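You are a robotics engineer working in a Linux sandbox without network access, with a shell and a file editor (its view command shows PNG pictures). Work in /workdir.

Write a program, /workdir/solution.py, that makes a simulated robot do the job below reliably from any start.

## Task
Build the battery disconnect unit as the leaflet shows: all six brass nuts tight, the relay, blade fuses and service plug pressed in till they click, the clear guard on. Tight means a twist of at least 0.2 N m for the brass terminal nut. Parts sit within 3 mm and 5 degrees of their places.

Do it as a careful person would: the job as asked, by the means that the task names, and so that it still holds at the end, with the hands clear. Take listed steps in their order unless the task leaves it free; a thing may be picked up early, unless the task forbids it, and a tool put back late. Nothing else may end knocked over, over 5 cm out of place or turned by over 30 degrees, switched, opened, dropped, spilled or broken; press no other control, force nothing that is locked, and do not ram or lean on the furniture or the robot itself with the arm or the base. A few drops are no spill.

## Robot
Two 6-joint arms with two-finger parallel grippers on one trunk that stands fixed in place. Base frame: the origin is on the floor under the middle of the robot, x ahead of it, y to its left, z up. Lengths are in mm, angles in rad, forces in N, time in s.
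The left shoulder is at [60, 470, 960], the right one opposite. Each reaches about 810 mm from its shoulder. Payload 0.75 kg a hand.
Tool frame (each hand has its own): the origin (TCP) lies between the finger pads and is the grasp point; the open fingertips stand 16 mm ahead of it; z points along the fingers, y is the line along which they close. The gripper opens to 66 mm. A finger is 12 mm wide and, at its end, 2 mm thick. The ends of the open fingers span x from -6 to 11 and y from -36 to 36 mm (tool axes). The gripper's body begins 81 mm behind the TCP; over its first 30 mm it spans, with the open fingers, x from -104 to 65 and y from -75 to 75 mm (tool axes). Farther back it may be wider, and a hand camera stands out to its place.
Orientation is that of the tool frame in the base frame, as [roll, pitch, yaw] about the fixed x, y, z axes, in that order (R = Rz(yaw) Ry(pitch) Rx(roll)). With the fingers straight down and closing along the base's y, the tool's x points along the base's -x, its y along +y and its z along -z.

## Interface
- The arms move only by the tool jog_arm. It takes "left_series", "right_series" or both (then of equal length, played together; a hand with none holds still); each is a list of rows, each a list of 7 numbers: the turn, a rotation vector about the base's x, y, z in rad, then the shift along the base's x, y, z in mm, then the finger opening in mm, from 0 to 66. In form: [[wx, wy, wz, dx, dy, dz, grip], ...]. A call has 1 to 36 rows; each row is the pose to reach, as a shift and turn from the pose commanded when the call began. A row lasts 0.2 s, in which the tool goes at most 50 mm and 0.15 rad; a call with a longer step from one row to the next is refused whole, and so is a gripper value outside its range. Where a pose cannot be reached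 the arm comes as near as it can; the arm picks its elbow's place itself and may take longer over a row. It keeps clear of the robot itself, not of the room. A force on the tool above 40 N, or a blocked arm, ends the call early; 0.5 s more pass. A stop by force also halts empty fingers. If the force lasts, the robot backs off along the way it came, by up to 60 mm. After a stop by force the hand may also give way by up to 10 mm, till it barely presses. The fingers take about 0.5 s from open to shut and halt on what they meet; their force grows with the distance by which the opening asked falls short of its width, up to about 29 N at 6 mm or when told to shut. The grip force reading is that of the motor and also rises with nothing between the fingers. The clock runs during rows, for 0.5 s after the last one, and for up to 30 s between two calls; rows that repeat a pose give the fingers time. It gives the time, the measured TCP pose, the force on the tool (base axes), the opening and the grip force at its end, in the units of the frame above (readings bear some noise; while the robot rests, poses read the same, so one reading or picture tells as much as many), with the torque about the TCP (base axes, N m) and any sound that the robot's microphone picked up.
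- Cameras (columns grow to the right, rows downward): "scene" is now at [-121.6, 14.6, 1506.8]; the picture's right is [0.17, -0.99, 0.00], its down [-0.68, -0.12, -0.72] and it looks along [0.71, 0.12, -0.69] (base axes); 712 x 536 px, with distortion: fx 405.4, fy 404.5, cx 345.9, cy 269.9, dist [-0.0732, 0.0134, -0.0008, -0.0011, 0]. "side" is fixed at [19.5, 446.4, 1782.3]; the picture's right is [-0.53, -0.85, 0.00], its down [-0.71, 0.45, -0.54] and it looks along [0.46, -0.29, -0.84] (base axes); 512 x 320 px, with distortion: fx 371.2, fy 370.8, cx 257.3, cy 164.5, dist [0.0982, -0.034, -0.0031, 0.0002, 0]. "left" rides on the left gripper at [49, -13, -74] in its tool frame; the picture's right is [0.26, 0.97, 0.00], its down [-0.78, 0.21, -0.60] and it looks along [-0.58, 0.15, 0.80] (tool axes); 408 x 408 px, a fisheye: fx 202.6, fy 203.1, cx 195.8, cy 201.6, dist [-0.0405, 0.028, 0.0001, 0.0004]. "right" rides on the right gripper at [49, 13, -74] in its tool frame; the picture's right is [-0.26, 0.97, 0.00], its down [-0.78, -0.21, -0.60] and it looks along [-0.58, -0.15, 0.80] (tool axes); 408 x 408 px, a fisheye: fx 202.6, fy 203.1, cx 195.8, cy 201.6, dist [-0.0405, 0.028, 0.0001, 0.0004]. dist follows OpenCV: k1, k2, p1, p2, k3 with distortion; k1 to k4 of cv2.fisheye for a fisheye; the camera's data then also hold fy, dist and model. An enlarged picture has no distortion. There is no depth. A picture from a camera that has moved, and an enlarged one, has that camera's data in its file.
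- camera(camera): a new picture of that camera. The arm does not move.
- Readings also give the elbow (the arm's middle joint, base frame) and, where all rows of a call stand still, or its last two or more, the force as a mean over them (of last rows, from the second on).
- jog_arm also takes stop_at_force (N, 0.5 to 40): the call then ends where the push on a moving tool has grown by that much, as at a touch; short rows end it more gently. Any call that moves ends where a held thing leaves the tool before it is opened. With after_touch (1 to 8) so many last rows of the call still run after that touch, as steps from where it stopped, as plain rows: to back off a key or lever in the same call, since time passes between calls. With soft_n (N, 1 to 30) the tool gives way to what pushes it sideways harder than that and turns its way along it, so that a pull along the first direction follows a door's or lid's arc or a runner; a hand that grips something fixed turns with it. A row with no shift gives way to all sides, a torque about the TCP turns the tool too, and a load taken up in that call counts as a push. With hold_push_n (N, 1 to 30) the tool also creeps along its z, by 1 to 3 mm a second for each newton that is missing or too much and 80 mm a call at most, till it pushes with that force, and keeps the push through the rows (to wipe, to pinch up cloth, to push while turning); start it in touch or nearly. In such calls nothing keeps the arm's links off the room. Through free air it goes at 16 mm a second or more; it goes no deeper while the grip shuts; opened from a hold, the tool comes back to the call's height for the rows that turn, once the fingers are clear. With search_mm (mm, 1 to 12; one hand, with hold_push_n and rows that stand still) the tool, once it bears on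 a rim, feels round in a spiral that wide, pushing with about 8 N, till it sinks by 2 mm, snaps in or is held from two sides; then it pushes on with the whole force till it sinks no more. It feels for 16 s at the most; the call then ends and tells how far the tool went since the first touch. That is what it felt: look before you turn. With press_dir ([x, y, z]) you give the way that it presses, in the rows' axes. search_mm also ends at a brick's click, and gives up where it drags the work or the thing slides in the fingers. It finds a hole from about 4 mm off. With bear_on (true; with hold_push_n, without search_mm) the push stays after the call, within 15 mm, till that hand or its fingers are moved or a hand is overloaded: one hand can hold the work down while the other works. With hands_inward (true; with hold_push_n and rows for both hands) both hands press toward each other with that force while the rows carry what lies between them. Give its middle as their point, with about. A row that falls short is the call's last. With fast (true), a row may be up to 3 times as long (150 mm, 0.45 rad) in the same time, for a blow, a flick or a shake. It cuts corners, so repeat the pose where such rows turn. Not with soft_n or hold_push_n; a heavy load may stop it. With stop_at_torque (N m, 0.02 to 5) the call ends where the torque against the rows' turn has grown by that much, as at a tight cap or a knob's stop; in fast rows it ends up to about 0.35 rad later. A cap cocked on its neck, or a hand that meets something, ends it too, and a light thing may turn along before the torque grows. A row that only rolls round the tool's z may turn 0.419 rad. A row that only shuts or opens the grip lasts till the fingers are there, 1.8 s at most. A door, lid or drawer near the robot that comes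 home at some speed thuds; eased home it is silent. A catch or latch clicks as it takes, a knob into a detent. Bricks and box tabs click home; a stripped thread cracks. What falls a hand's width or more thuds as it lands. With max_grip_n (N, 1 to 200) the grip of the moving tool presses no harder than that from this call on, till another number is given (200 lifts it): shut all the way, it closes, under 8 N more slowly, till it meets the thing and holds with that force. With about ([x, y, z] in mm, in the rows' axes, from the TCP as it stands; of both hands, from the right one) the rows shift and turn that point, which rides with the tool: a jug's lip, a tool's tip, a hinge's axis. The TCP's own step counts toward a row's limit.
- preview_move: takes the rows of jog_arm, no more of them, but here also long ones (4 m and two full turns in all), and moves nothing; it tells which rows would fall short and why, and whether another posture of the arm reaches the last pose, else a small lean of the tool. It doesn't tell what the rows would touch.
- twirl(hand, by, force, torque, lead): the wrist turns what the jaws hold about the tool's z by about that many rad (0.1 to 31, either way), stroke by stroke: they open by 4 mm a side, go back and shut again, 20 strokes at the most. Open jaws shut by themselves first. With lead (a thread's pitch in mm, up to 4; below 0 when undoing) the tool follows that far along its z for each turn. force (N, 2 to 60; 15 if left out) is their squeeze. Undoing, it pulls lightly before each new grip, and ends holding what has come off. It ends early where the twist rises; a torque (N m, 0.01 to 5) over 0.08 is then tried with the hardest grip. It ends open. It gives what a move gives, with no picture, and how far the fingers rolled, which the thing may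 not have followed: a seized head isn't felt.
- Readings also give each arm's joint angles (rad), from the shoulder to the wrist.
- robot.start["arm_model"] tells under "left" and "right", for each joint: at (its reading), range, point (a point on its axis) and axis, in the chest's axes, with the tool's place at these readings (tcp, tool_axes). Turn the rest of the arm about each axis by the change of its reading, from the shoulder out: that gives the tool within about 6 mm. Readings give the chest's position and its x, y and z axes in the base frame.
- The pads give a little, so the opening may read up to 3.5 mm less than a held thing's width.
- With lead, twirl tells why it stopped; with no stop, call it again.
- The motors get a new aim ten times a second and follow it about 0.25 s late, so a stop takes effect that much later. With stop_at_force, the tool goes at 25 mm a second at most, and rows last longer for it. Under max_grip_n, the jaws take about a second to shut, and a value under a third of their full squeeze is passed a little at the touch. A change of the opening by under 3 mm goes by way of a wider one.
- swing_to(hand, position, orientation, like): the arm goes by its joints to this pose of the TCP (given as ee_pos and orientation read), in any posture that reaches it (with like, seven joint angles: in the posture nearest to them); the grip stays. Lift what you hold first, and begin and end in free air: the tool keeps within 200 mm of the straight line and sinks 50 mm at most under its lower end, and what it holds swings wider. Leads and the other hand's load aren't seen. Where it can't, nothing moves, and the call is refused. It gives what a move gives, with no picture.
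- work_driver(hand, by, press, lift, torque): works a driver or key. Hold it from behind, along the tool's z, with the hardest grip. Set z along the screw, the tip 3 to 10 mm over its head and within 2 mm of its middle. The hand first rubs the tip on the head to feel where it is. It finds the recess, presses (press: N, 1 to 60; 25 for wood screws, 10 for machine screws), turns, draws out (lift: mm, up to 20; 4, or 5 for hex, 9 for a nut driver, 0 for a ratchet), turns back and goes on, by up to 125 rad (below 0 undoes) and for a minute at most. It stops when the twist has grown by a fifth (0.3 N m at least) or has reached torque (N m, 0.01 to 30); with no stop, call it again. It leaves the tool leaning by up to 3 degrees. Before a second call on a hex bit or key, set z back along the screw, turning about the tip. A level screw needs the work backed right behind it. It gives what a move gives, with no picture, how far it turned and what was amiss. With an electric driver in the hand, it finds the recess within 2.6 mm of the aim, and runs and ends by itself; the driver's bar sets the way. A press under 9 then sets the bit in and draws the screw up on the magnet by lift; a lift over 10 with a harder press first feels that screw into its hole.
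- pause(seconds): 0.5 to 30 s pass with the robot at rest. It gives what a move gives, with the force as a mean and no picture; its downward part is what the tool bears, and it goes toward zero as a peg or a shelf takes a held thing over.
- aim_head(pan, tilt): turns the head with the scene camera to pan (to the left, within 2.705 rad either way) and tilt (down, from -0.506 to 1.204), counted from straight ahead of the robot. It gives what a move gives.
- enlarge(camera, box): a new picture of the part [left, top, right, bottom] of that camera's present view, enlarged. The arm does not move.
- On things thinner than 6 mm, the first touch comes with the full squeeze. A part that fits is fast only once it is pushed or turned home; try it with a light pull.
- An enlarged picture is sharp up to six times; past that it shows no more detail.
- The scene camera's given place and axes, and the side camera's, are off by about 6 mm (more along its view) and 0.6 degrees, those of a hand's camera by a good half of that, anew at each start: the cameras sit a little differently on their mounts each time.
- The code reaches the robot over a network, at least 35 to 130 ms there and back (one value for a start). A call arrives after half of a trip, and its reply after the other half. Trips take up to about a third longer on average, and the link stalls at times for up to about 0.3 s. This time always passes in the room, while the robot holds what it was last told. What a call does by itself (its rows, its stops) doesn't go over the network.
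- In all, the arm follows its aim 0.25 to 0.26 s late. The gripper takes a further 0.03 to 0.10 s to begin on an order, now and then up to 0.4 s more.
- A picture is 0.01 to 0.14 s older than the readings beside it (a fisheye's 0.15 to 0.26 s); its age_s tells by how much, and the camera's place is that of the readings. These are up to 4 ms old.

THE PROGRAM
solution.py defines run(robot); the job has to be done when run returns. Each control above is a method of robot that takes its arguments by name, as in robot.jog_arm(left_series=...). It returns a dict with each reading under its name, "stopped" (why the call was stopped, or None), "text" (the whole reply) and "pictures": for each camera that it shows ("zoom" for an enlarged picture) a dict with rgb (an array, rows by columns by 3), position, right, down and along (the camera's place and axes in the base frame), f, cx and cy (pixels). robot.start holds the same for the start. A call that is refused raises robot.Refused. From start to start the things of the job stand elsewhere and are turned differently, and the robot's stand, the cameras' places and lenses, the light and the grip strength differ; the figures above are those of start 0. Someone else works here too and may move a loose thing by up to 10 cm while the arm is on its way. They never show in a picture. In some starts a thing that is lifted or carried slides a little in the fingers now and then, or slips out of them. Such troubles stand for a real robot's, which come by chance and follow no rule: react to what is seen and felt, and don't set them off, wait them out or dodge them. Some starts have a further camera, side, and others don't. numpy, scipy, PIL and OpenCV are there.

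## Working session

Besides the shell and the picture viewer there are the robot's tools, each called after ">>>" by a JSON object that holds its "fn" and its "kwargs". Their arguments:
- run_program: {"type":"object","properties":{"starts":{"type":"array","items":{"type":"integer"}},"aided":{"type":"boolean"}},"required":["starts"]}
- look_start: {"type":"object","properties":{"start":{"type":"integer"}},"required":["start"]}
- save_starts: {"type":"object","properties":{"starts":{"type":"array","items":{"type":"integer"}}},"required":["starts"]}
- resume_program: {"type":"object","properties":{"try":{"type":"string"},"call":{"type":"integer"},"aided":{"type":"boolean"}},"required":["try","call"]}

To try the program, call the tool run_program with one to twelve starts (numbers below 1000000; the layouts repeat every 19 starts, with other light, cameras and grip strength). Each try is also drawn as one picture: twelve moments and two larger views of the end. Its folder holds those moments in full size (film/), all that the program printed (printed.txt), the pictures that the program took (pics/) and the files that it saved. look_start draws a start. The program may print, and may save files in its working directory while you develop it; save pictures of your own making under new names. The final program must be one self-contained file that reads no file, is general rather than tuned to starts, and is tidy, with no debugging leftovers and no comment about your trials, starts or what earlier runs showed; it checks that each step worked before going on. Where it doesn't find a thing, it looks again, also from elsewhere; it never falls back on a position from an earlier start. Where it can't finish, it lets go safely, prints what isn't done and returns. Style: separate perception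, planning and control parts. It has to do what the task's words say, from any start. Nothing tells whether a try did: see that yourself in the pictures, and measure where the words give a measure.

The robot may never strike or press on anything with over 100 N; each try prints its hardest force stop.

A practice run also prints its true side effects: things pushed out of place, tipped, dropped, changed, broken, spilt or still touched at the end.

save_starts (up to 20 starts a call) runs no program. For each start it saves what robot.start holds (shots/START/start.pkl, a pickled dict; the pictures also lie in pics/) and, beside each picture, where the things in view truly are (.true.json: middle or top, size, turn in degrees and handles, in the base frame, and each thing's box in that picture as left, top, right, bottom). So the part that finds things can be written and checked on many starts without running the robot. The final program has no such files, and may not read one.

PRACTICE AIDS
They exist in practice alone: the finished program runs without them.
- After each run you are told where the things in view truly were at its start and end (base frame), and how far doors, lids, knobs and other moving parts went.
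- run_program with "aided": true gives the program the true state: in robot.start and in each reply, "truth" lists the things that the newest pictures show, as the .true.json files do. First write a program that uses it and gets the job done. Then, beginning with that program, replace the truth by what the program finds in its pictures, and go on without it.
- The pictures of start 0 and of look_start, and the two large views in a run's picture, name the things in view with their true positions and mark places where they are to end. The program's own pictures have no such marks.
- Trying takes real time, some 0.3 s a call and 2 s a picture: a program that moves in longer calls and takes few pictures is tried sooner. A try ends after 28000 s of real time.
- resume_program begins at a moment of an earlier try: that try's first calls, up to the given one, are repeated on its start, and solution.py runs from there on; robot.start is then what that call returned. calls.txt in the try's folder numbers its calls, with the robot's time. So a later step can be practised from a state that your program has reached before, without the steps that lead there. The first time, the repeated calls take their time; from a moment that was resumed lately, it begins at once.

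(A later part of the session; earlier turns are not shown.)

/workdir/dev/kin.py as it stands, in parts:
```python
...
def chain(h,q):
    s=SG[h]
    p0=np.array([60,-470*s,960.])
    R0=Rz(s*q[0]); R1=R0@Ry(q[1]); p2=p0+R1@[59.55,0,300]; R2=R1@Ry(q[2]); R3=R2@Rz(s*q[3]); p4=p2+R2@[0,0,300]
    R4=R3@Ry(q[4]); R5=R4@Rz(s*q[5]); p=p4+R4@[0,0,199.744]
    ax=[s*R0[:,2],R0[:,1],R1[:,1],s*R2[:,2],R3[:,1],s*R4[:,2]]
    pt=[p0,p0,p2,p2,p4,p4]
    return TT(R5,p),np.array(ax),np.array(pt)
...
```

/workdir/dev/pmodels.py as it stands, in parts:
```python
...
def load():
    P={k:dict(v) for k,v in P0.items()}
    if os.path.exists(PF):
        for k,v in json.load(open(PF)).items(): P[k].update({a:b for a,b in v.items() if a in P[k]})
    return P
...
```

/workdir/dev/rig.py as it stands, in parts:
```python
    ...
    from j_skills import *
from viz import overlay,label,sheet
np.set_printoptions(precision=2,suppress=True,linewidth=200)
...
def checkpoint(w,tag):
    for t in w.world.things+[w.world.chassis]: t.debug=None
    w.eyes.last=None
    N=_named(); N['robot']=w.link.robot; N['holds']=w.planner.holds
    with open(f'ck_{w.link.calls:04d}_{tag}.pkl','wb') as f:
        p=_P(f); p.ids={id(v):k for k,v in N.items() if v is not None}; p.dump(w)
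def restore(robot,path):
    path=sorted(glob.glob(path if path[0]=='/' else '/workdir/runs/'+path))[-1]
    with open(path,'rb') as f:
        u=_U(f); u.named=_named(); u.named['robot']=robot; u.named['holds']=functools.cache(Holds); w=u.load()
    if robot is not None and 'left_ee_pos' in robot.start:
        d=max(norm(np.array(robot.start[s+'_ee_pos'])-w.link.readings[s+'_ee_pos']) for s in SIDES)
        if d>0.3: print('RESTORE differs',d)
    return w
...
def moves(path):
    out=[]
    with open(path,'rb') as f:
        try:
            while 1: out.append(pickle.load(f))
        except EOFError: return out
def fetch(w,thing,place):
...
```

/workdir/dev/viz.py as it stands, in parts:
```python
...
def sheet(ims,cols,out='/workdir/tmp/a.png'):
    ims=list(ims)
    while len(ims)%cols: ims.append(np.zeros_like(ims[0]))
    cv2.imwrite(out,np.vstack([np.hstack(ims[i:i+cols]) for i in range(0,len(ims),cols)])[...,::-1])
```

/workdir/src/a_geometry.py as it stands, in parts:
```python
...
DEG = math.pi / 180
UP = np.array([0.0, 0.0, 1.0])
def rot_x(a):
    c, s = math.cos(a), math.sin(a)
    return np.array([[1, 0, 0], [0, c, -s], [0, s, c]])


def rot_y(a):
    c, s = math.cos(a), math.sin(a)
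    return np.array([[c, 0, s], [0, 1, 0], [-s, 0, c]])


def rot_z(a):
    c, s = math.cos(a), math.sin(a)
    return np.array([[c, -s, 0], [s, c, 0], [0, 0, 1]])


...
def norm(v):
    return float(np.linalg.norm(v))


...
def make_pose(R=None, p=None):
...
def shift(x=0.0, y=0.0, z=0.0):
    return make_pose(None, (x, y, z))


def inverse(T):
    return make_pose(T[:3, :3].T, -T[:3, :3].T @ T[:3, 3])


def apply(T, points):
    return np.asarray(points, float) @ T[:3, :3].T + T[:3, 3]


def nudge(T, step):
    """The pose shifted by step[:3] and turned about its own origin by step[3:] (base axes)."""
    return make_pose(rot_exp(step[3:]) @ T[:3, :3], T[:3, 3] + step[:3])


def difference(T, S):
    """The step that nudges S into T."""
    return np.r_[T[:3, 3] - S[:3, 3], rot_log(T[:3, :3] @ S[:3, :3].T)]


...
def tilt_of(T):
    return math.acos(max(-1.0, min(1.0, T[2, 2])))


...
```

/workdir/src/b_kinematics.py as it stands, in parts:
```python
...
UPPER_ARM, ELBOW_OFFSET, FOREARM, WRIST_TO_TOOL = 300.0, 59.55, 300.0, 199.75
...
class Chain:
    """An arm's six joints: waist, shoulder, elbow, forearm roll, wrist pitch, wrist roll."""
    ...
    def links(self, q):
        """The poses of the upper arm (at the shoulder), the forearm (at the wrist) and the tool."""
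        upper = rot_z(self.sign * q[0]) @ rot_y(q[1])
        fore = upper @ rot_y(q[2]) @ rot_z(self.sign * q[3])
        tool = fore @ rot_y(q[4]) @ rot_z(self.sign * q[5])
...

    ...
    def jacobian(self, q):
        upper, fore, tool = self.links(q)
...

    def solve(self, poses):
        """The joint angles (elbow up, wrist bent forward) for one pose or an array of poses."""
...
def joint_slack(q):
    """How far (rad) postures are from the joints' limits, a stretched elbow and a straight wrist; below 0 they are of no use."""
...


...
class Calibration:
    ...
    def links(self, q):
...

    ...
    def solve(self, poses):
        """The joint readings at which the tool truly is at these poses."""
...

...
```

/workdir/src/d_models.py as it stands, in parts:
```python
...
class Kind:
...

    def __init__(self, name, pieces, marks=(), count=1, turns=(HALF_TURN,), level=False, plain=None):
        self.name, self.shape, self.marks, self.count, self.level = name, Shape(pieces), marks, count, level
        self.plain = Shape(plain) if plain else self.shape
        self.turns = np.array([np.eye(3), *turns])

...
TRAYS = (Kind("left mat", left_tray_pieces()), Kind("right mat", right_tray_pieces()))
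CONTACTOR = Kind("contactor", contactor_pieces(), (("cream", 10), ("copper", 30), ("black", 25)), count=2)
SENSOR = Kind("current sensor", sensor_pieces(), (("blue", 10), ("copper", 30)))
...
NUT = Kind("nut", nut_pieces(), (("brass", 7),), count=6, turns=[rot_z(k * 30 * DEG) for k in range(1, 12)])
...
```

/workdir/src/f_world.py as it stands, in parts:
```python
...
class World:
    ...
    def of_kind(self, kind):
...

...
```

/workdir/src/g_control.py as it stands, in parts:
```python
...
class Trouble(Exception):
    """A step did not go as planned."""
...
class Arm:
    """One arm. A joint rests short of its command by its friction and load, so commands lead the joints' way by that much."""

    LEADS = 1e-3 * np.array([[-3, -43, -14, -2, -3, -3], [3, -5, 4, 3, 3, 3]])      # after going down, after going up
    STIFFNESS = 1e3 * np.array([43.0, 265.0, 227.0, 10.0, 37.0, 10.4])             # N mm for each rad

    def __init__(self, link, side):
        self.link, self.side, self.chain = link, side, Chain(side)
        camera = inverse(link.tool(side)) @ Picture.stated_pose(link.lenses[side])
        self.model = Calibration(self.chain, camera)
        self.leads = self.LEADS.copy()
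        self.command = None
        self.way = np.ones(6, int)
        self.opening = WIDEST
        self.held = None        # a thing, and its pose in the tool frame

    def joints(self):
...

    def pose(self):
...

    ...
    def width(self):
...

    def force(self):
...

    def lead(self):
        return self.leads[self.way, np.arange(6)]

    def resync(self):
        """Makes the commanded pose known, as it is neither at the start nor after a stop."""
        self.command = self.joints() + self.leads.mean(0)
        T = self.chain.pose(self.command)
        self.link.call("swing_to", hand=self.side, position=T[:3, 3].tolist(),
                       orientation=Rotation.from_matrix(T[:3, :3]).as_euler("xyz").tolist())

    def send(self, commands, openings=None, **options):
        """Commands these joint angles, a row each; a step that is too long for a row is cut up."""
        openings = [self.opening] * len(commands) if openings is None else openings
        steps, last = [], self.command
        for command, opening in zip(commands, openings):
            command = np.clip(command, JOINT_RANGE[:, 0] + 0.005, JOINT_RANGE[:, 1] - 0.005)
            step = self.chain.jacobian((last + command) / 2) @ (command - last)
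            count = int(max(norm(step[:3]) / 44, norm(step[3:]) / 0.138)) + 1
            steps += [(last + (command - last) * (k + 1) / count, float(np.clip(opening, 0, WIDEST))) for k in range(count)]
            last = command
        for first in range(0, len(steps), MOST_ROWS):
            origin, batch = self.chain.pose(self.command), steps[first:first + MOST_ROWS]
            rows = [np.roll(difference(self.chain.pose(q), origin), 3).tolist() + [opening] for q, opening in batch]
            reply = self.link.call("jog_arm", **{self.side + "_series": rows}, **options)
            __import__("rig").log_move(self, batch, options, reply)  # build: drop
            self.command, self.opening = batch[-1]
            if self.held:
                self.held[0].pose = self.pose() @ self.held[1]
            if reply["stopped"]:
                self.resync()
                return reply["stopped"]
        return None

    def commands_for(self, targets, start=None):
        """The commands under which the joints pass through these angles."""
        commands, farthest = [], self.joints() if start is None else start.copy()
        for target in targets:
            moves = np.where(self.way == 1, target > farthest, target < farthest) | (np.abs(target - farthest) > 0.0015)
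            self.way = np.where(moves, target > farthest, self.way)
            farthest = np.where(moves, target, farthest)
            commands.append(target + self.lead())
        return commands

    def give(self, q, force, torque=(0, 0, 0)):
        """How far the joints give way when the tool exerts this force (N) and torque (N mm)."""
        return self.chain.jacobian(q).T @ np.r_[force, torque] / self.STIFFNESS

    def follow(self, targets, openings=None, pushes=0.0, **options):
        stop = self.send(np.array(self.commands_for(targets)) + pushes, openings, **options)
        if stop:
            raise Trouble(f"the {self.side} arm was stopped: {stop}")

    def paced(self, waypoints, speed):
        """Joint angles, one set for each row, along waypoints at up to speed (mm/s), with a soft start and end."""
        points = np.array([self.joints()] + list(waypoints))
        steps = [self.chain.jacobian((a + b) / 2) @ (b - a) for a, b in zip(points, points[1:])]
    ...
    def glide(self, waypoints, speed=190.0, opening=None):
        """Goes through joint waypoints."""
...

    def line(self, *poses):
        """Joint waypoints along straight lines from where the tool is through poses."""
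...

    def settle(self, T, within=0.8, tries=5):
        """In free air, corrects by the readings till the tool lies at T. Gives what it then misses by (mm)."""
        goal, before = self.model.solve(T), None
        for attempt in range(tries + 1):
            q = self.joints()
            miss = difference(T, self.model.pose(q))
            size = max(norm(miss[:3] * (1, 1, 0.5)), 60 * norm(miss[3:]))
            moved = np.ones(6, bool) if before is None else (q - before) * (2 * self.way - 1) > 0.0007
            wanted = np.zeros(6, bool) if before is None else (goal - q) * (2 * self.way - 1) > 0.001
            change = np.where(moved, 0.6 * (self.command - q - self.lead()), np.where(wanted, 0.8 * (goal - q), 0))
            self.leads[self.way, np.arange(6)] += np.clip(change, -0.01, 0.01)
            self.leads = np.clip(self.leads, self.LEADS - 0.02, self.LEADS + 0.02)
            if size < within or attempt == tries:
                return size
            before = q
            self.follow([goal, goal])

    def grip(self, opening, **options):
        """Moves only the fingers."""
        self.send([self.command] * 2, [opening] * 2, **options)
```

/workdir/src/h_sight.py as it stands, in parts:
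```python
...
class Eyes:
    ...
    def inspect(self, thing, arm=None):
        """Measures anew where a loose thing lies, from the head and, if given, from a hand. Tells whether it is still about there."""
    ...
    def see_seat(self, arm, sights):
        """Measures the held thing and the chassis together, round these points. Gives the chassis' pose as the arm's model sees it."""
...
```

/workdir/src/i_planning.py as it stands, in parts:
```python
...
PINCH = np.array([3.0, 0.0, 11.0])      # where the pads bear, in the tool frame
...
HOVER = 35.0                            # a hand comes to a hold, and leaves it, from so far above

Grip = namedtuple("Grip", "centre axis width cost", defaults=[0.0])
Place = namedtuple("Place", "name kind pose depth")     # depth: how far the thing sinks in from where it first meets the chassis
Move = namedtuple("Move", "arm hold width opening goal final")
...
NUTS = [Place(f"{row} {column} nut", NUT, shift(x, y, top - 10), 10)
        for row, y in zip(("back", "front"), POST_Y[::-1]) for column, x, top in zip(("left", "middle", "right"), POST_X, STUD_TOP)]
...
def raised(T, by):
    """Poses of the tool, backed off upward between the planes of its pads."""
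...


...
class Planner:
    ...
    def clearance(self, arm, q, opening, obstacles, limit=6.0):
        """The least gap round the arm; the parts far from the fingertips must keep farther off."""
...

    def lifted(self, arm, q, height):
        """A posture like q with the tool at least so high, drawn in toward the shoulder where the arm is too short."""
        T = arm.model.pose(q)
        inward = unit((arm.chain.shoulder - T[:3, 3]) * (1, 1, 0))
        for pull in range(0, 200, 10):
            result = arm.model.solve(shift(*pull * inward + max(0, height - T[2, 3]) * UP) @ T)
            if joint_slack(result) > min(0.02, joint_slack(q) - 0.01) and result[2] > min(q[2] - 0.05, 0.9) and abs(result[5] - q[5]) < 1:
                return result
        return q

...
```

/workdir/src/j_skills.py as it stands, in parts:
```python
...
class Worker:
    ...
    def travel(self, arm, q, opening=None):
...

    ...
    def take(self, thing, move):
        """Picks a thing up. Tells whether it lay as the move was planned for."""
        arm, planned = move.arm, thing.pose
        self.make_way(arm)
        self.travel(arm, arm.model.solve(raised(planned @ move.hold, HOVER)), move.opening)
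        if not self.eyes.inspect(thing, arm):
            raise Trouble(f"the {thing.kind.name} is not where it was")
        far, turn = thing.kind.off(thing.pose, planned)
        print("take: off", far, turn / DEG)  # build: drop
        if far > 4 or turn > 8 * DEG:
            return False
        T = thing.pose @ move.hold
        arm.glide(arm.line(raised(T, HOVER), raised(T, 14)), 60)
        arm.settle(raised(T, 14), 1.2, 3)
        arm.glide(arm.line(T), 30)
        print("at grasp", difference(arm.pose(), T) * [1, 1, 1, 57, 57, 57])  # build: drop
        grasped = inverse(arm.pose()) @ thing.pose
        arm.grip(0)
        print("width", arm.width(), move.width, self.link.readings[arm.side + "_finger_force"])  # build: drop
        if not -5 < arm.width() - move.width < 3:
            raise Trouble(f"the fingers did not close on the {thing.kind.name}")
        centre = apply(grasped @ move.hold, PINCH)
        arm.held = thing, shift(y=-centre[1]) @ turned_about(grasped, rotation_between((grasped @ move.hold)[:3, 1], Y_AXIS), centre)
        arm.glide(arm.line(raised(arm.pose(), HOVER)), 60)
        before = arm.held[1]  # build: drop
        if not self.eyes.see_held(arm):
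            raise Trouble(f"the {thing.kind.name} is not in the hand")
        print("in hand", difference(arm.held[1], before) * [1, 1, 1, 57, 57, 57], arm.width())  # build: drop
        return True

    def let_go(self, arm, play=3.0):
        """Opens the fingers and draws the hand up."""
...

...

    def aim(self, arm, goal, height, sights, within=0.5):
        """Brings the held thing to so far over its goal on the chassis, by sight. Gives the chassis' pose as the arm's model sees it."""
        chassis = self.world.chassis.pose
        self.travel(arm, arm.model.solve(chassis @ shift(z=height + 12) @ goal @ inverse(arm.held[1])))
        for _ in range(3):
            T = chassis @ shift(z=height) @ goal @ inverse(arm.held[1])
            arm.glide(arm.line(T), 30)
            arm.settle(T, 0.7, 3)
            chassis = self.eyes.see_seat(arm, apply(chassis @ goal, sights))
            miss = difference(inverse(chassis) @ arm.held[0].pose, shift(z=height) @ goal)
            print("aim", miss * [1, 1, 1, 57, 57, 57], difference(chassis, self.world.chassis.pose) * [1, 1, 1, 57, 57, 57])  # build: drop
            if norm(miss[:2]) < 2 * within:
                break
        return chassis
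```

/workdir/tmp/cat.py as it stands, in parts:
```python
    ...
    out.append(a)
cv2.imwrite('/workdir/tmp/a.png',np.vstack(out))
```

>>> {"fn": "run_program", "kwargs": {"starts": [1,2,3], "aided": true}}

```text
start 1: the program ran to its end; ended at 306 s after 150 calls; force stops 0; side effects: none; picture: runs/016_start1/film.png
truly, at the start (base frame, mm): disconnect unit chassis middle [553.0, 25.0, 778.0], turned -90.0 degrees; contactor middle [676.0, -234.0, 773.0], turned 5.0 degrees; contactor middle [719.0, -348.0, 770.0], turned -47.0 degrees; main fuse middle [578.0, -212.0, 764.0], turned -90.0 degrees; current sensor middle [551.0, -433.0, 756.0], turned -21.0 degrees; barrier plate middle [519.0, 330.0, 780.0], turned -90.0 degrees; precharge resistor middle [376.0, -33.0, 749.0], turned -5.0 degrees; clear touch guard middle [626.0, 330.0, 795.0], turned -90.0 degrees; brass terminal nut middle [388.0, 321.0, 756.0], turned -89.0 degrees; brass terminal nut middle [407.0, 451.0, 756.0], turned -44.0 degrees; brass terminal nut middle [404.0, 45.0, 748.0], turned 108.0 degrees; brass terminal nut middle [469.0, 211.0, 756.0], turned -11.0 degrees; brass terminal nut middle [374.0, 124.0, 748.0], turned 178.0 degrees; brass terminal nut middle [342.0, 177.0, 748.0], turned -172.0 degrees; precharge relay middle [363.0, -357.0, 758.0], turned 112.0 degrees; yellow blade fuse middle [521.0, -185.0, 752.0], turned -170.0 degrees
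truly, at the end (base frame, mm): disconnect unit chassis middle [553.0, 25.0, 778.0], turned -90.0 degrees; contactor middle [676.0, -234.0, 773.0], turned 5.0 degrees; contactor middle [719.0, -348.0, 770.0], turned -47.0 degrees; main fuse middle [578.0, -212.0, 764.0], turned -90.0 degrees; current sensor middle [551.0, -433.0, 756.0], turned -21.0 degrees; barrier plate middle [519.0, 330.0, 780.0], turned -90.0 degrees; precharge resistor middle [376.0, -33.0, 749.0], turned -5.0 degrees; clear touch guard middle [626.0, 330.0, 795.0], turned -90.0 degrees; brass terminal nut middle [388.0, 321.0, 756.0], turned -89.0 degrees; brass terminal nut middle [407.0, 451.0, 756.0], turned -44.0 degrees; brass terminal nut middle [404.0, 45.0, 748.0], turned 108.0 degrees; brass terminal nut middle [469.0, 211.0, 756.0], turned -11.0 degrees; brass terminal nut middle [374.0, 124.0, 748.0], turned 178.0 degrees; brass terminal nut middle [342.0, 177.0, 748.0], turned -172.0 degrees; precharge relay middle [363.0, -357.0, 758.0], turned 112.0 degrees; yellow blade fuse middle [521.0, -185.0, 752.0], turned -170.0 degrees

start 2: the program ran to its end; ended at 279 s after 151 calls; force stops 0; side effects: none; picture: runs/016_start2/film.png
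truly, at the start (base frame, mm): disconnect unit chassis middle [510.0, 15.0, 778.0], turned -92.0 degrees; contactor middle [603.0, -212.0, 773.0], turned -90.0 degrees; contactor middle [616.0, -401.0, 773.0], turned 73.0 degrees; main fuse middle [702.0, -281.0, 753.0], turned 160.0 degrees; current sensor middle [528.0, -348.0, 768.0], turned -90.0 degrees; barrier plate middle [469.0, 330.0, 780.0], turned -90.0 degrees; precharge resistor middle [441.0, -486.0, 749.0], turned -177.0 degrees; clear touch guard middle [576.0, 330.0, 795.0], turned -90.0 degrees; brass terminal nut middle [437.0, 485.0, 752.0], turned 175.0 degrees; brass terminal nut middle [346.0, 329.0, 756.0], turned -54.0 degrees; brass terminal nut middle [298.0, 158.0, 748.0], turned 90.0 degrees; brass terminal nut middle [358.0, 441.0, 756.0], turned -45.0 degrees; brass terminal nut middle [307.0, 264.0, 748.0], turned -117.0 degrees; brass terminal nut middle [341.0, 57.0, 748.0], turned 94.0 degrees; precharge relay middle [345.0, -315.0, 766.0], turned -125.0 degrees; yellow blade fuse middle [364.0, -411.0, 752.0], turned -99.0 degrees
truly, at the end (base frame, mm): disconnect unit chassis middle [510.0, 15.0, 778.0], turned -92.0 degrees; contactor middle [603.0, -212.0, 773.0], turned -90.0 degrees; contactor middle [616.0, -401.0, 773.0], turned 73.0 degrees; main fuse middle [702.0, -281.0, 753.0], turned 160.0 degrees; current sensor middle [528.0, -348.0, 768.0], turned -90.0 degrees; barrier plate middle [469.0, 330.0, 780.0], turned -90.0 degrees; precharge resistor middle [441.0, -486.0, 749.0], turned -177.0 degrees; clear touch guard middle [576.0, 330.0, 795.0], turned -90.0 degrees; brass terminal nut middle [437.0, 485.0, 752.0], turned 175.0 degrees; brass terminal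 nut middle [346.0, 329.0, 756.0], turned -54.0 degrees; brass terminal nut middle [298.0, 158.0, 748.0], turned 90.0 degrees; brass terminal nut middle [358.0, 441.0, 756.0], turned -45.0 degrees; brass terminal nut middle [307.0, 264.0, 748.0], turned -117.0 degrees; brass terminal nut middle [341.0, 57.0, 748.0], turned 94.0 degrees; precharge relay middle [345.0, -315.0, 766.0], turned -125.0 degrees; yellow blade fuse middle [364.0, -411.0, 752.0], turned -99.0 degrees

start 3: the program ran to its end; ended at 303 s after 153 calls; force stops 0; side effects: none; picture: runs/016_start3/film.png
truly, at the start (base frame, mm): disconnect unit chassis middle [503.0, -25.0, 778.0], turned -90.0 degrees; contactor middle [531.0, -545.0, 765.0], turned 8.0 degrees; contactor middle [619.0, -373.0, 773.0], turned -65.0 degrees; main fuse middle [561.0, -238.0, 761.0], turned 20.0 degrees; current sensor middle [497.0, -373.0, 761.0], turned -70.0 degrees; barrier plate middle [469.0, 280.0, 780.0], turned -90.0 degrees; precharge resistor middle [303.0, -146.0, 749.0], turned -61.0 degrees; clear touch guard middle [604.0, 347.0, 794.0], turned 94.0 degrees; brass terminal nut middle [598.0, 146.0, 756.0], turned 90.0 degrees; brass terminal nut middle [397.0, 416.0, 756.0], turned 45.0 degrees; brass terminal nut middle [323.0, 75.0, 748.0], turned -105.0 degrees; brass terminal nut middle [313.0, 446.0, 748.0], turned 29.0 degrees; brass terminal nut middle [327.0, 298.0, 756.0], turned -26.0 degrees; brass terminal nut middle [312.0, 246.0, 749.0], turned 100.0 degrees; precharge relay middle [357.0, -39.0, 758.0], turned -113.0 degrees; yellow blade fuse middle [416.0, -489.0, 747.0], turned -93.0 degrees
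truly, at the end (base frame, mm): disconnect unit chassis middle [503.0, -25.0, 778.0], turned -90.0 degrees; contactor middle [531.0, -545.0, 765.0], turned 8.0 degrees; contactor middle [619.0, -373.0, 773.0], turned -65.0 degrees; main fuse middle [561.0, -238.0, 761.0], turned 20.0 degrees; current sensor middle [497.0, -373.0, 761.0], turned -70.0 degrees; barrier plate middle [469.0, 280.0, 780.0], turned -90.0 degrees; precharge resistor middle [303.0, -146.0, 749.0], turned -61.0 degrees; clear touch guard middle [604.0, 347.0, 794.0], turned 94.0 degrees; brass terminal nut middle [598.0, 146.0, 756.0], turned 90.0 degrees; brass terminal nut middle [397.0, 416.0, 756.0], turned 45.0 degrees; brass terminal nut middle [323.0, 75.0, 748.0], turned -105.0 degrees; brass terminal nut middle [313.0, 446.0, 748.0], turned 29.0 degrees; brass terminal nut middle [327.0, 298.0, 756.0], turned -26.0 degrees; brass terminal nut middle [312.0, 246.0, 749.0], turned 100.0 degrees; precharge relay middle [357.0, -39.0, 758.0], turned -113.0 degrees; yellow blade fuse middle [416.0, -489.0, 747.0], turned -93.0 degrees
```

```bash
cd /workdir; cat > tmp/l1.py <<'E'
from rig import *
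import matplotlib; matplotlib.use('Agg')
import matplotlib.pyplot as plt
fig,ax=plt.subplots(3,6,figsize=(18,9))
for r,s in enumerate((1,2,3)):
    M=moves(f'runs/016_start{s}/moves.pkl'); last={}
    rows=[]
    for m in M:
        p=last.get(m['side']); last[m['side']]=m
        if p is None or not isinstance(m['tag'],tuple): continue
        ch=Chain(m['side']); up,fo,to=ch.links(m['q']); out=np.array([math.cos(ch.sign*m['q'][0]),math.sin(ch.sign*m['q'][0]),0])
        el=apply(up,(ELBOW_OFFSET,0,UPPER_ARM))
        xe,xw,xt=[(v-ch.shoulder)@out for v in (el,fo[:3,3],to[:3,3])]
        rows.append((m['side'],m['tag'][0],m['rows'][-1]-m['q'],m['q']-p['q'],xe,xw,xt,difference(ch.pose(m['q']),ch.pose(m['tag'][1]))))
    for j in range(6):
        for side,mk in (('left','o'),('right','x')):
            R=[x for x in rows if x[0]==side]
            X=[(x[5] if j!=2 else x[5]-x[4]) for x in R]
            ax[r,j].scatter(X,[x[2][j]*1e3 for x in R],c=['r' if x[3][j]>0.001 else 'b' if x[3][j]<-0.001 else 'gray' for x in R],marker=mk,s=14)
        ax[r,j].grid()
    for t in ('down','slow','up','side','lift'):
        e=np.array([x[7] for x in rows if x[1]==t]); print(s,t,(e.mean(0)*K)[:3],(e.std(0)*K))
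plt.tight_layout(); plt.savefig('tmp/a.png',dpi=85)
E
./py tmp/l1.py
```

```text
Traceback (most recent call last):
  File "/workdir/tmp/l1.py", line 2, in <module>
    import matplotlib; matplotlib.use('Agg')
    ^^^^^^^^^^^^^^^^^
ModuleNotFoundError: No module named 'matplotlib'
```

View /workdir/tmp/a.png

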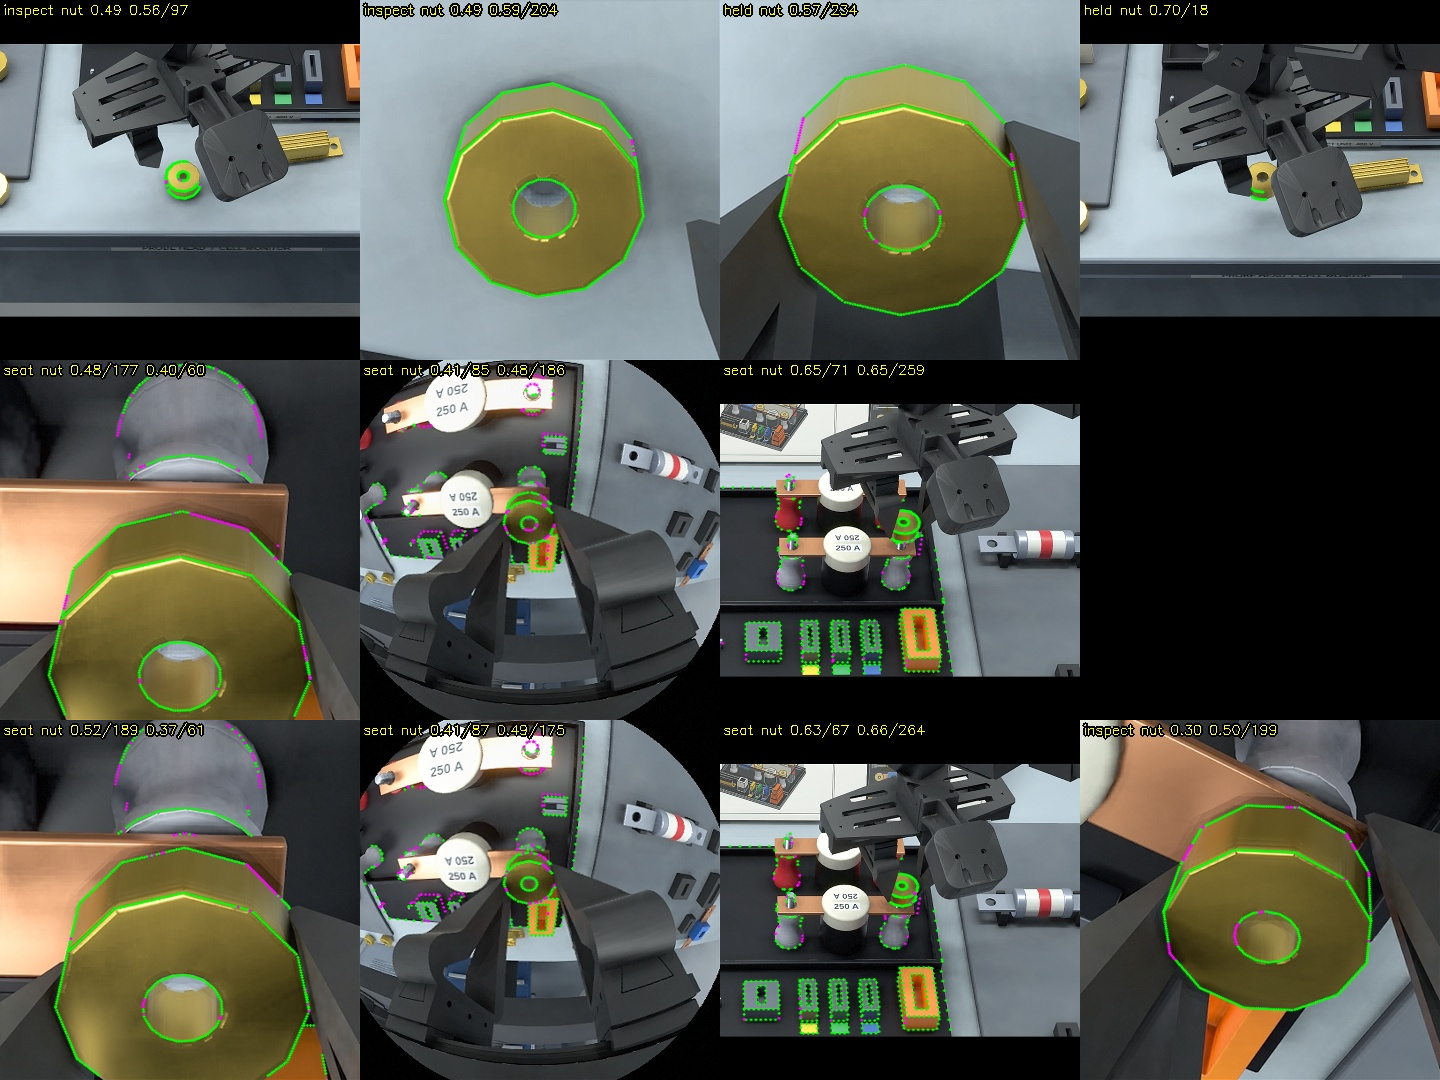

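```bash
cd /workdir; cat >> dev/viz.py <<'E'
def plot(x,y,c=None,title='',w=260,h=220):
    x,y=np.asarray(x,float),np.asarray(y,float); im=np.full((h,w,3),255,np.uint8)
    X=30+(x-x.min())/(np.ptp(x)+1e-9)*(w-40); Y=h-15-(y-y.min())/(np.ptp(y)+1e-9)*(h-35)
    for i,(u,v) in enumerate(zip(X,Y)): cv2.circle(im,(int(u),int(v)),2,(0,0,0) if c is None else c[i],-1)
    for t,p in ((f'{y.max():.3g}',(0,24)),(f'{y.min():.3g}',(0,h-15)),(f'{x.min():.3g}',(28,h-2)),(f'{x.max():.3g}',(w-35,h-2)),(title,(50,10))): cv2.putText(im,t,p,0,0.35,(0,0,0),1)
    return im
E
sed -i 's/from viz import overlay,label,sheet/from viz import overlay,label,sheet,plot/' dev/rig.py
cat > tmp/l1.py <<'E'
from rig import *
ims=[]; ALL={}
for r,s in enumerate((1,2,3)):
    M=moves(f'runs/016_start{s}/moves.pkl'); last={}
    rows=[]
    for m in M:
        p=last.get(m['side']); last[m['side']]=m
        if p is None or not isinstance(m['tag'],tuple): continue
        ch=Chain(m['side']); up,fo,to=ch.links(m['q']); out=np.array([math.cos(ch.sign*m['q'][0]),math.sin(ch.sign*m['q'][0]),0])
        el=apply(up,(ELBOW_OFFSET,0,UPPER_ARM))
        xe,xw,xt=[(v-ch.shoulder)@out for v in (el,fo[:3,3],to[:3,3])]
        rows.append((m['side'],m['tag'][0],m['rows'][-1]-m['q'],m['q']-p['q'],xe,xw,xt,difference(ch.pose(m['q']),ch.pose(m['tag'][1])),m['q'],m['rows'][-1]-m['before']))
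    ALL[s]=rows
    for j in range(6):
        X=[(x[5] if j<2 else x[5]-x[4] if j==2 else x[6]-x[5]) for x in rows]
        ims.append(plot(X,[x[2][j]*1e3 for x in rows],[((255,0,0) if x[0]=='left' else (255,150,0)) if x[3][j]>0.001 else ((0,0,255) if x[0]=='left' else (0,180,255)) if x[3][j]<-0.001 else (170,170,170) for x in rows],f'{s} j{j}'))
    for t in ('down','slow','up','side','lift'):
        e=np.array([x[7] for x in rows if x[1]==t]); print(s,t,(e.mean(0)*K)[:3],(e.std(0)*K))
sheet(ims,6); pickle.dump(ALL,open('tmp/lag.pkl','wb'))
E
./py tmp/l1.py
```

```text
1 down [-1.05 -0.19 -0.38] [0.77 1.02 1.23 0.16 0.17 0.21]
1 slow [-1.06 -0.1  -0.84] [0.78 1.1  1.59 0.21 0.2  0.17]
1 up [0.25 0.14 1.17] [0.74 0.86 2.53 0.18 0.42 0.21]
1 side [-0.25 -0.01 -0.23] [1.04 0.99 1.92 0.18 0.29 0.15]
1 lift [ 0.07 -0.12  0.73] [0.81 0.79 3.32 0.16 0.51 0.14]
2 down [-0.72  0.14  0.54] [0.64 0.74 0.97 0.1  0.18 0.16]
2 slow [-0.72  0.17  0.26] [0.57 0.79 1.19 0.18 0.19 0.17]
2 up [ 0.19 -0.08  1.09] [0.55 0.67 2.63 0.29 0.39 0.14]
2 side [-0.22  0.16  0.09] [0.78 0.69 2.02 0.21 0.26 0.15]
2 lift [-0.07  0.18  0.55] [0.53 0.53 3.39 0.33 0.43 0.13]
3 down [-0.97  0.17  0.09] [0.68 0.58 0.96 0.11 0.19 0.16]
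3 slow [-0.95 -0.11 -0.09] [0.67 0.87 1.03 0.18 0.22 0.17]
3 up [ 0.38 -0.07  0.91] [0.75 0.53 2.56 0.25 0.5  0.15]
3 side [ 0.14 -0.23 -0.06] [0.77 0.77 1.48 0.2  0.21 0.15]
3 lift [ 0.19 -0.09  0.97] [0.65 0.72 2.56 0.24 0.41 0.13]
```

View /workdir/tmp/a.png

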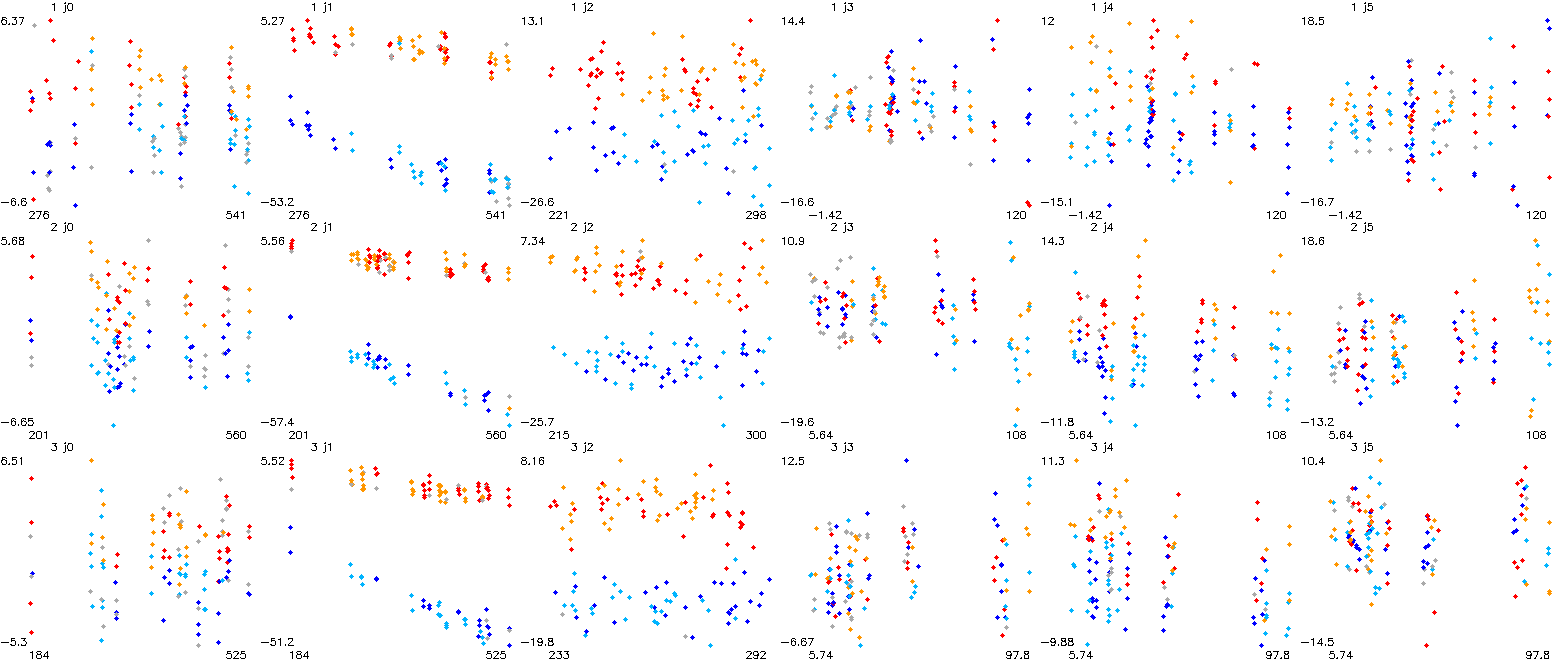

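```bash
cd /workdir; cat > tmp/l2.py <<'E'
from rig import *
ALL=pickle.load(open('tmp/lag.pkl','rb'))
def feats(x):
    side,tag,lead,dq,xe,xw,xt,e,q,dc=x
    w=np.sign(dq)
    F=np.zeros((6,13))
    F[0,0]=w[0]; F[3,1]=w[3]; F[5,2]=w[5]; F[4,3]=w[4]; F[4,4]=(xt-xw)/100
    a=(xw-450)/100
    F[1,5:9]=1,a,w[1],w[1]*a
    b=(xw-xe+0.3*(xt-xw)-280)/100
    F[2,9:13]=1,b,w[2],w[2]*b
    return F
def fit(rows,show):
    rows=[x for x in rows if abs(x[3][1])>0.002 and abs(x[3][2])>0.002]
    C=[np.eye(6)*9]*len(rows); F=[feats(x) for x in rows]; J=[Chain(x[0]).jacobian(x[8]) for x in rows]
    for it in range(3):
        H=sum(f.T@np.linalg.inv(c)@f for f,c in zip(F,C)); b=sum(f.T@np.linalg.inv(c)@(x[2]*1e3) for f,c,x in zip(F,C,rows))
        p=np.linalg.solve(H,b); R=np.array([x[2]*1e3-f@p for f,x in zip(F,rows)])
        E=np.array([j@r for j,r in zip(J,R)])/1e3
        S=np.diag(E.var(0)); C=[np.linalg.inv(j)@S@np.linalg.inv(j).T*1e6+np.eye(6)*1 for j in J]
    print(show,len(rows),p,'\n   joint sd',R.std(0),'cart',E.std(0)*K)
    return R,E,rows
for s in ALL: fit(ALL[s],s)
R,E,rows=fit(sum(ALL.values(),[]),'all')
print(np.corrcoef(R.T))
for t in ('down','slow','up','side','lift'):
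    k=[i for i,x in enumerate(rows) if x[1]==t]; print(t,len(k),R[k].mean(0),E[k].std(0)*K)
# at the wrist instead of the tcp
W=np.array([np.r_[e[:3]-np.cross(e[3:],Chain(x[0]).pose(x[8])[:3,2]*200),e[3:]] for e,x in zip(E,rows)]); print('wrist',W.std(0)*K)
k=[i for i in range(1,len(rows)) if rows[i][0]==rows[i-1][0] and norm(rows[i][8]-rows[i-1][8])<0.15]; print('lag1',[round(np.corrcoef(E[k,j],E[np.array(k)-1,j])[0,1],2) for j in range(6)])
E
./py tmp/l2.py
```

```text
1 100 [  1.66   0.26   1.03   3.46  -1.56 -23.32  -6.07  18.6    2.83  -6.73   0.5    7.19  -1.1 ] 
   joint sd [2.17 2.99 4.77 4.55 4.56 6.23] cart [0.77 0.71 0.91 0.13 0.16 0.18]
2 106 [  1.57   0.72   1.19   2.83  -0.21 -24.03  -5.1   20.37   2.73  -6.88  -1.95   7.4   -0.65] 
   joint sd [2.09 2.3  3.   5.03 3.87 5.7 ] cart [0.55 0.64 0.79 0.16 0.16 0.15]
3 101 [  1.54   0.44   0.92   2.95  -1.62 -23.79  -5.39  19.83   2.98  -6.44  -2.35   7.2   -1.04] 
   joint sd [2.25 1.96 2.76 3.55 3.55 4.22] cart [0.59 0.67 0.57 0.15 0.14 0.16]
all 307 [  1.61   0.49   1.06   2.99  -1.   -23.62  -5.37  19.51   2.69  -6.75  -1.74   7.19  -1.07] 
   joint sd [2.19 2.6  3.63 4.56 4.07 5.49] cart [0.66 0.68 0.86 0.15 0.17 0.17]
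[[ 1.   -0.07  0.04 -0.52  0.07  0.55]
 [-0.07  1.   -0.68  0.05  0.47 -0.01]
 [ 0.04 -0.68  1.   -0.08 -0.8   0.06]
 [-0.52  0.05 -0.08  1.    0.01 -0.85]
 [ 0.07  0.47 -0.8   0.01  1.    0.02]
 [ 0.55 -0.01  0.06 -0.85  0.02  1.  ]]
down 54 [-0.23  0.52  0.85  0.41 -1.09 -0.5 ] [0.67 0.74 0.58 0.14 0.14 0.18]
slow 99 [-0.4   0.12  0.31  0.58 -0.74 -0.11] [0.61 0.71 0.65 0.16 0.14 0.17]
up 46 [-0.4  -0.03  0.28  0.63 -0.02 -0.48] [0.48 0.6  1.03 0.13 0.18 0.17]
side 54 [ 0.49 -0.73  0.18 -1.25  0.3   1.28] [0.82 0.67 0.74 0.16 0.17 0.16]
lift 54 [-0.17  0.19 -0.98  0.39  1.81 -0.26] [0.65 0.6  1.13 0.15 0.21 0.16]
wrist [0.77 0.78 0.81 0.15 0.17 0.17]
lag1 [np.float64(0.16), np.float64(0.2), np.float64(0.17), np.float64(0.35), np.float64(0.24), np.float64(0.16)]
```

```bash
cd /workdir
python3 - <<'E'
def sub(p,a,b):
    s=open(p).read(); assert s.count(a)==1,(p,a); open(p,'w').write(s.replace(a,b))
p='src/g_control.py'
sub(p,'''    LEADS = 1e-3 * np.array([[-3, -43, -14, -2, -3, -3], [3, -5, 4, 3, 3, 3]])      # after going down, after going up
''','')
sub(p,'''        self.leads = self.LEADS.copy()
''','')
sub(p,"self.way = np.ones(6, int)","self.way = np.ones(6)      # +1 or -1: the way in which each joint last moved")
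sub(p,'''    def lead(self):
        return self.leads[self.way, np.arange(6)]
''','''    def give(self, q, force, torque=(0, 0, 0)):
        """How far the joints give way when the tool exerts this force (N) and torque (N mm)."""
        return self.chain.jacobian(q).T @ np.r_[force, torque] / self.STIFFNESS

    def lead(self, q, way):
        upper, fore, tool = self.chain.links(q)
        out = np.array([math.cos(q[0]), self.chain.sign * math.sin(q[0]), 0])
        wrist, forearm, hand = (fore[:3, 3] - upper[:3, 3]) @ out / 100, FOREARM * fore[:3, 2] @ out / 100, WRIST_TO_TOOL * tool[:3, 2] @ out / 100
        sag = np.array([0, 0.55 - 5.37 * wrist, -1.9 - 1.74 * (forearm + 0.3 * hand), 0, -hand, 0])
        friction = np.array([1.6, 7.4 + 2.69 * wrist, 7.2, 0.5, 3.0, 1.0])
        return 1e-3 * (sag + way * friction) + self.give(q, UP * (self.held[0].kind.weight if self.held else 0))
''')
sub(p,"self.command = self.joints() + self.leads.mean(0)","self.command = self.joints() + self.lead(self.joints(), 0)")
sub(p,'''            count = int(max(norm(step[:3]) / 44, norm(step[3:]) / 0.138)) + 1
''','''            count = int(max(norm(step[:3]) / 44, norm(step[3:]) / (0.138 if norm((command - last)[:5]) > 1e-9 else 0.4))) + 1
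''')
s=open(p).read()
a=s.index('    def commands_for'); b=s.index('    def follow')
s=s[:a]+'''    def commands_for(self, targets):
        """The commands under which the joints pass through these angles."""
        commands, farthest = [], self.joints()
        for target in targets:
            moves = ((target - farthest) * self.way > 0) | (np.abs(target - farthest) > 0.0015)
            self.way = np.where(moves, np.where(target > farthest, 1.0, -1.0), self.way)
            farthest = np.where(moves, target, farthest)
            commands.append(target + self.lead(target, self.way))
        return np.array(commands)

'''+s[b:]
s=s.replace("np.array(self.commands_for(targets)) + pushes","self.commands_for(targets) + pushes")
a=s.index('    def settle'); b=s.index('    def grip')
s=s[:a]+'''    def settle(self, T, within=1.3, tries=3):
        """Each command lands with an error of its own: goes to T again till the readings say that the tool is near."""
        aim = T
        for _ in range(tries):
            miss = difference(T, self.pose())
            if norm(miss[:3]) < within:
                break
            aim = nudge(aim, 0.35 * miss)
            self.follow([self.model.solve(aim)] * 2)

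'''+s[b:]
s=s.replace("self.send([self.command] * 2, [opening] * 2, **options)","self.send([self.command], [opening], **options)")
open(p,'w').write(s)
p='src/d_models.py'
sub(p,"level=False, plain=None):","level=False, plain=None, weight=0.3):")
sub(p,"        self.plain = Shape","        self.weight = weight\n        self.plain = Shape")
sub(p,'("black", 25)), count=2)','("black", 25)), count=2, weight=1.2)')
p='src/j_skills.py'
sub(p,'''        arm.glide(arm.line(raised(T, HOVER), raised(T, 14)), 60)
        arm.settle(raised(T, 14), 1.2, 3)
        arm.glide(arm.line(T), 30)
''','''        arm.glide(arm.line(raised(T, HOVER - 8), T), 40)
        arm.settle(T)
''')
s=open(p).read()
a=s.index('    def aim(')
s=s[:a]+'''    def aim(self, arm, goal, height, sights):
        """Brings the held thing to so far over its goal on the chassis. Gives the chassis' pose as the arm's model sees it."""
        chassis = self.world.chassis.pose
        self.travel(arm, arm.model.solve(chassis @ shift(z=height + 12) @ goal @ inverse(arm.held[1])))
        for _ in range(3):
            T = chassis @ shift(z=height) @ goal @ inverse(arm.held[1])
            arm.glide(arm.line(T), 30)
            chassis = self.eyes.see_seat(arm, apply(chassis @ goal, sights))
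            change = difference(chassis @ shift(z=height) @ goal @ inverse(arm.held[1]), T)
            print("aim", change * [1, 1, 1, 57, 57, 57], difference(chassis, self.world.chassis.pose) * [1, 1, 1, 57, 57, 57])  # build: drop
            if norm(change[:3]) < 1.5 and norm(change[3:]) < 1.5 * DEG:
                break
        return chassis

    def enter(self, arm, chassis, goal, depth, sunk=2.5):
        """Lowers the held thing onto its place till it has sunk in so far, a little aside at each new attempt. Tells whether it went in."""
        for k in range(8):
            aside = shift(*0.45 * math.sqrt(k) * np.array([math.cos(2.4 * k), math.sin(2.4 * k)]))
            above, below = (chassis @ aside @ shift(z=depth + z) @ goal @ inverse(arm.held[1]) for z in (3.5, -sunk - 3.5))
            arm.glide(arm.line(above, below), 12)
            off = difference(inverse(chassis) @ arm.held[0].pose, goal)
            print("enter", k, depth, off * [1, 1, 1, 57, 57, 57], arm.force())  # build: drop
            if off[2] < depth - sunk:
                return True
        return False

    def press(self, arm, T, force):
        """Goes on to the pose T, and bears down there with this force."""
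        targets = arm.paced(arm.line(T), 15)
        shares = np.r_[np.zeros(len(targets)), np.linspace(0, 1, int(force / 2.5) + 2), 1]
        arm.follow(targets + targets[-1:] * (len(shares) - len(targets)), pushes=shares[:, None] * arm.give(targets[-1], -force * UP))

    def ease(self, arm):
        """Takes the push off the tool, and leaves it where it is."""
        q = arm.joints()
        arm.send(np.linspace(arm.command, q + arm.lead(q, 0), 3)[1:])
'''
open(p,'w').write(s)
p='src/i_planning.py'
sub(p,'''    def lifted(self''','''    def strokes(self, nut, centre):
        """The best way to turn a nut whose place is at this point: the arm, and the tool's poses through a stroke, about the point."""
        options, yaws = [], np.arange(0, -720, -7.5) * DEG
        for arm, tilt in itertools.product(self.arms, np.array([0, 10, -10, 17, -17, 24, -24, 31, -31, 38, -38, 45, -45]) * DEG):
            R = rot_y(tilt) @ rot_x(math.pi)
            poses = np.array([make_pose(rot_z(yaw)) for yaw in yaws]) @ make_pose(R, (0, 0, 12) - R @ (PINCH * (tilt != 0, 0, 1)))
            q, high = (arm.model.solve(shift(*centre + z * UP) @ poses) for z in (0, 12))
            usable = (np.minimum(joint_slack(q), joint_slack(high)) > 0.03) & (high[:, 2] > 0.8)
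            usable[1:] &= np.abs(np.diff(q[:, 5])) < 1
            for first in np.flatnonzero(usable[1:49] & ~usable[:48]) + 1:
                last = first + np.argmin(np.r_[usable[first:], False])
                options.append((arm, tilt, poses[first:last], q[first:last]))

        def cost(tilt, count):
            return (10 / max(count - 1, 0.1) + (0.4 if tilt == 0 else 1)) * (1 + tilt ** 2)

        best = np.inf, None, None
        for arm, tilt, poses, q in sorted(options, key=lambda option: cost(option[1], len(option[2]))):
            if cost(tilt, len(poses)) < best[0]:
                obstacles = self.obstacles(arm, [nut])
                clear = np.r_[False, [self.clearance(arm, angles, NUT_OPENING, obstacles, 3.0) > 1.0 for angles in q], False]
                for first, last in np.flatnonzero(np.diff(clear)).reshape(-1, 2):
                    if last - first > 2 and cost(tilt, last - first) < best[0]:
                        best = cost(tilt, last - first), arm, poses[first:last]
        if best[1] is None:
            raise Trouble("no arm has room to turn the nut")
        return best[1:]

    def lifted(self''')
sub(p,'''
Grip = namedtuple''','''NUT_OPENING = 34.0                      # how far the fingers open between two strokes

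Grip = namedtuple''')
E
sed -i 's/^def restore(robot,path):/def restore(robot,path):\n    w=_restore(robot,path)\n    for a in w.arms: a.way=np.where(a.way>0,1.,-1.)\n    return w\ndef _restore(robot,path):/' dev/rig.py
ls runs/015_start4/*.pkl
cat > solution.py <<'E'
import sys; sys.path.insert(0,'/workdir/dev')
from rig import *
def run(robot):
    w=restore(robot,'014_start4/ck_0170*.pkl'); W=w.world
    place=NUTS[5]; thing=min(W.of_kind(NUT),key=lambda t:abs(t.pose[1,3]))
    arm,goal=fetch(w,thing,place)
    ch=w.aim(arm,goal,place.depth+5,np.array([(0,0,4.)]))
    print(w.enter(arm,ch,goal,place.depth,1.2)); w.ease(arm); w.let_go(arm); thing.place=place
    w.eyes.inspect(thing,arm); print('nut',difference(inverse(ch)@thing.pose,goal)*K)
    checkpoint(w,'on')
    c=(ch@goal)[:3,3]; arm,P=w.planner.strokes(thing,c); print(arm.side,len(P),tilt_of(P[0])/DEG)
    h=8
    w.travel(arm,arm.model.solve(raised(shift(*c+h*UP)@P[0],25)),NUT_OPENING)
    arm.glide(arm.line(shift(*c+h*UP)@P[0]),40)
    for k in range(10):
        Q=arm.model.solve(shift(*c+h*UP)@P); C=arm.commands_for(Q[:1])
        arm.grip(0); w0=arm.width()
        cs=np.tile(arm.command,(14,1)); cs[:,5]=np.linspace(arm.command[5],Q[-1,5],15)[1:]
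        st=arm.send(cs,stop_at_torque=0.25); r=w.link.readings
        print(k,'w',w0,arm.width(),'stop',st,'lag',(cs[-1]-arm.joints())[5].round(3),r[arm.side+'_ft_torque'],r['clock'],[l for l in r['text'].split('\n') if 'sound' in l])
        if st: break
        arm.grip(NUT_OPENING)
        w.eyes.inspect(thing,arm); d=difference(inverse(ch)@thing.pose,goal)*K; print('   nut',d,difference(arm.pose(),shift(*c+h*UP)@P[-1])*K); h=d[2]
        cs=np.tile(arm.command,(14,1)); cs[:,5]=np.linspace(arm.command[5],Q[0,5],15)[1:]
        arm.send(cs); arm.follow([arm.model.solve(shift(*c+h*UP)@P[0])]*2)
    checkpoint(w,'snug')
    for k in range(14):
        cs=arm.command.copy(); cs[5]+=0.03*np.sign(Q[-1,5]-Q[0,5]); arm.send([cs,cs,cs]); r=w.link.readings
        print('lag %.3f q %.3f'%((cs-arm.joints())[5],arm.joints()[5]),r[arm.side+'_ft_torque'],arm.width(),[l for l in r['text'].split('\n') if 'sound' in l])
    w.ease(arm); w.let_go(arm)
    w.eyes.inspect(thing,arm); print('nut',difference(inverse(ch)@thing.pose,goal)*K)
E
```

```text
runs/015_start4/ck_0204_aimed.pkl
runs/015_start4/ck_0210_on.pkl
runs/015_start4/moves.pkl
```

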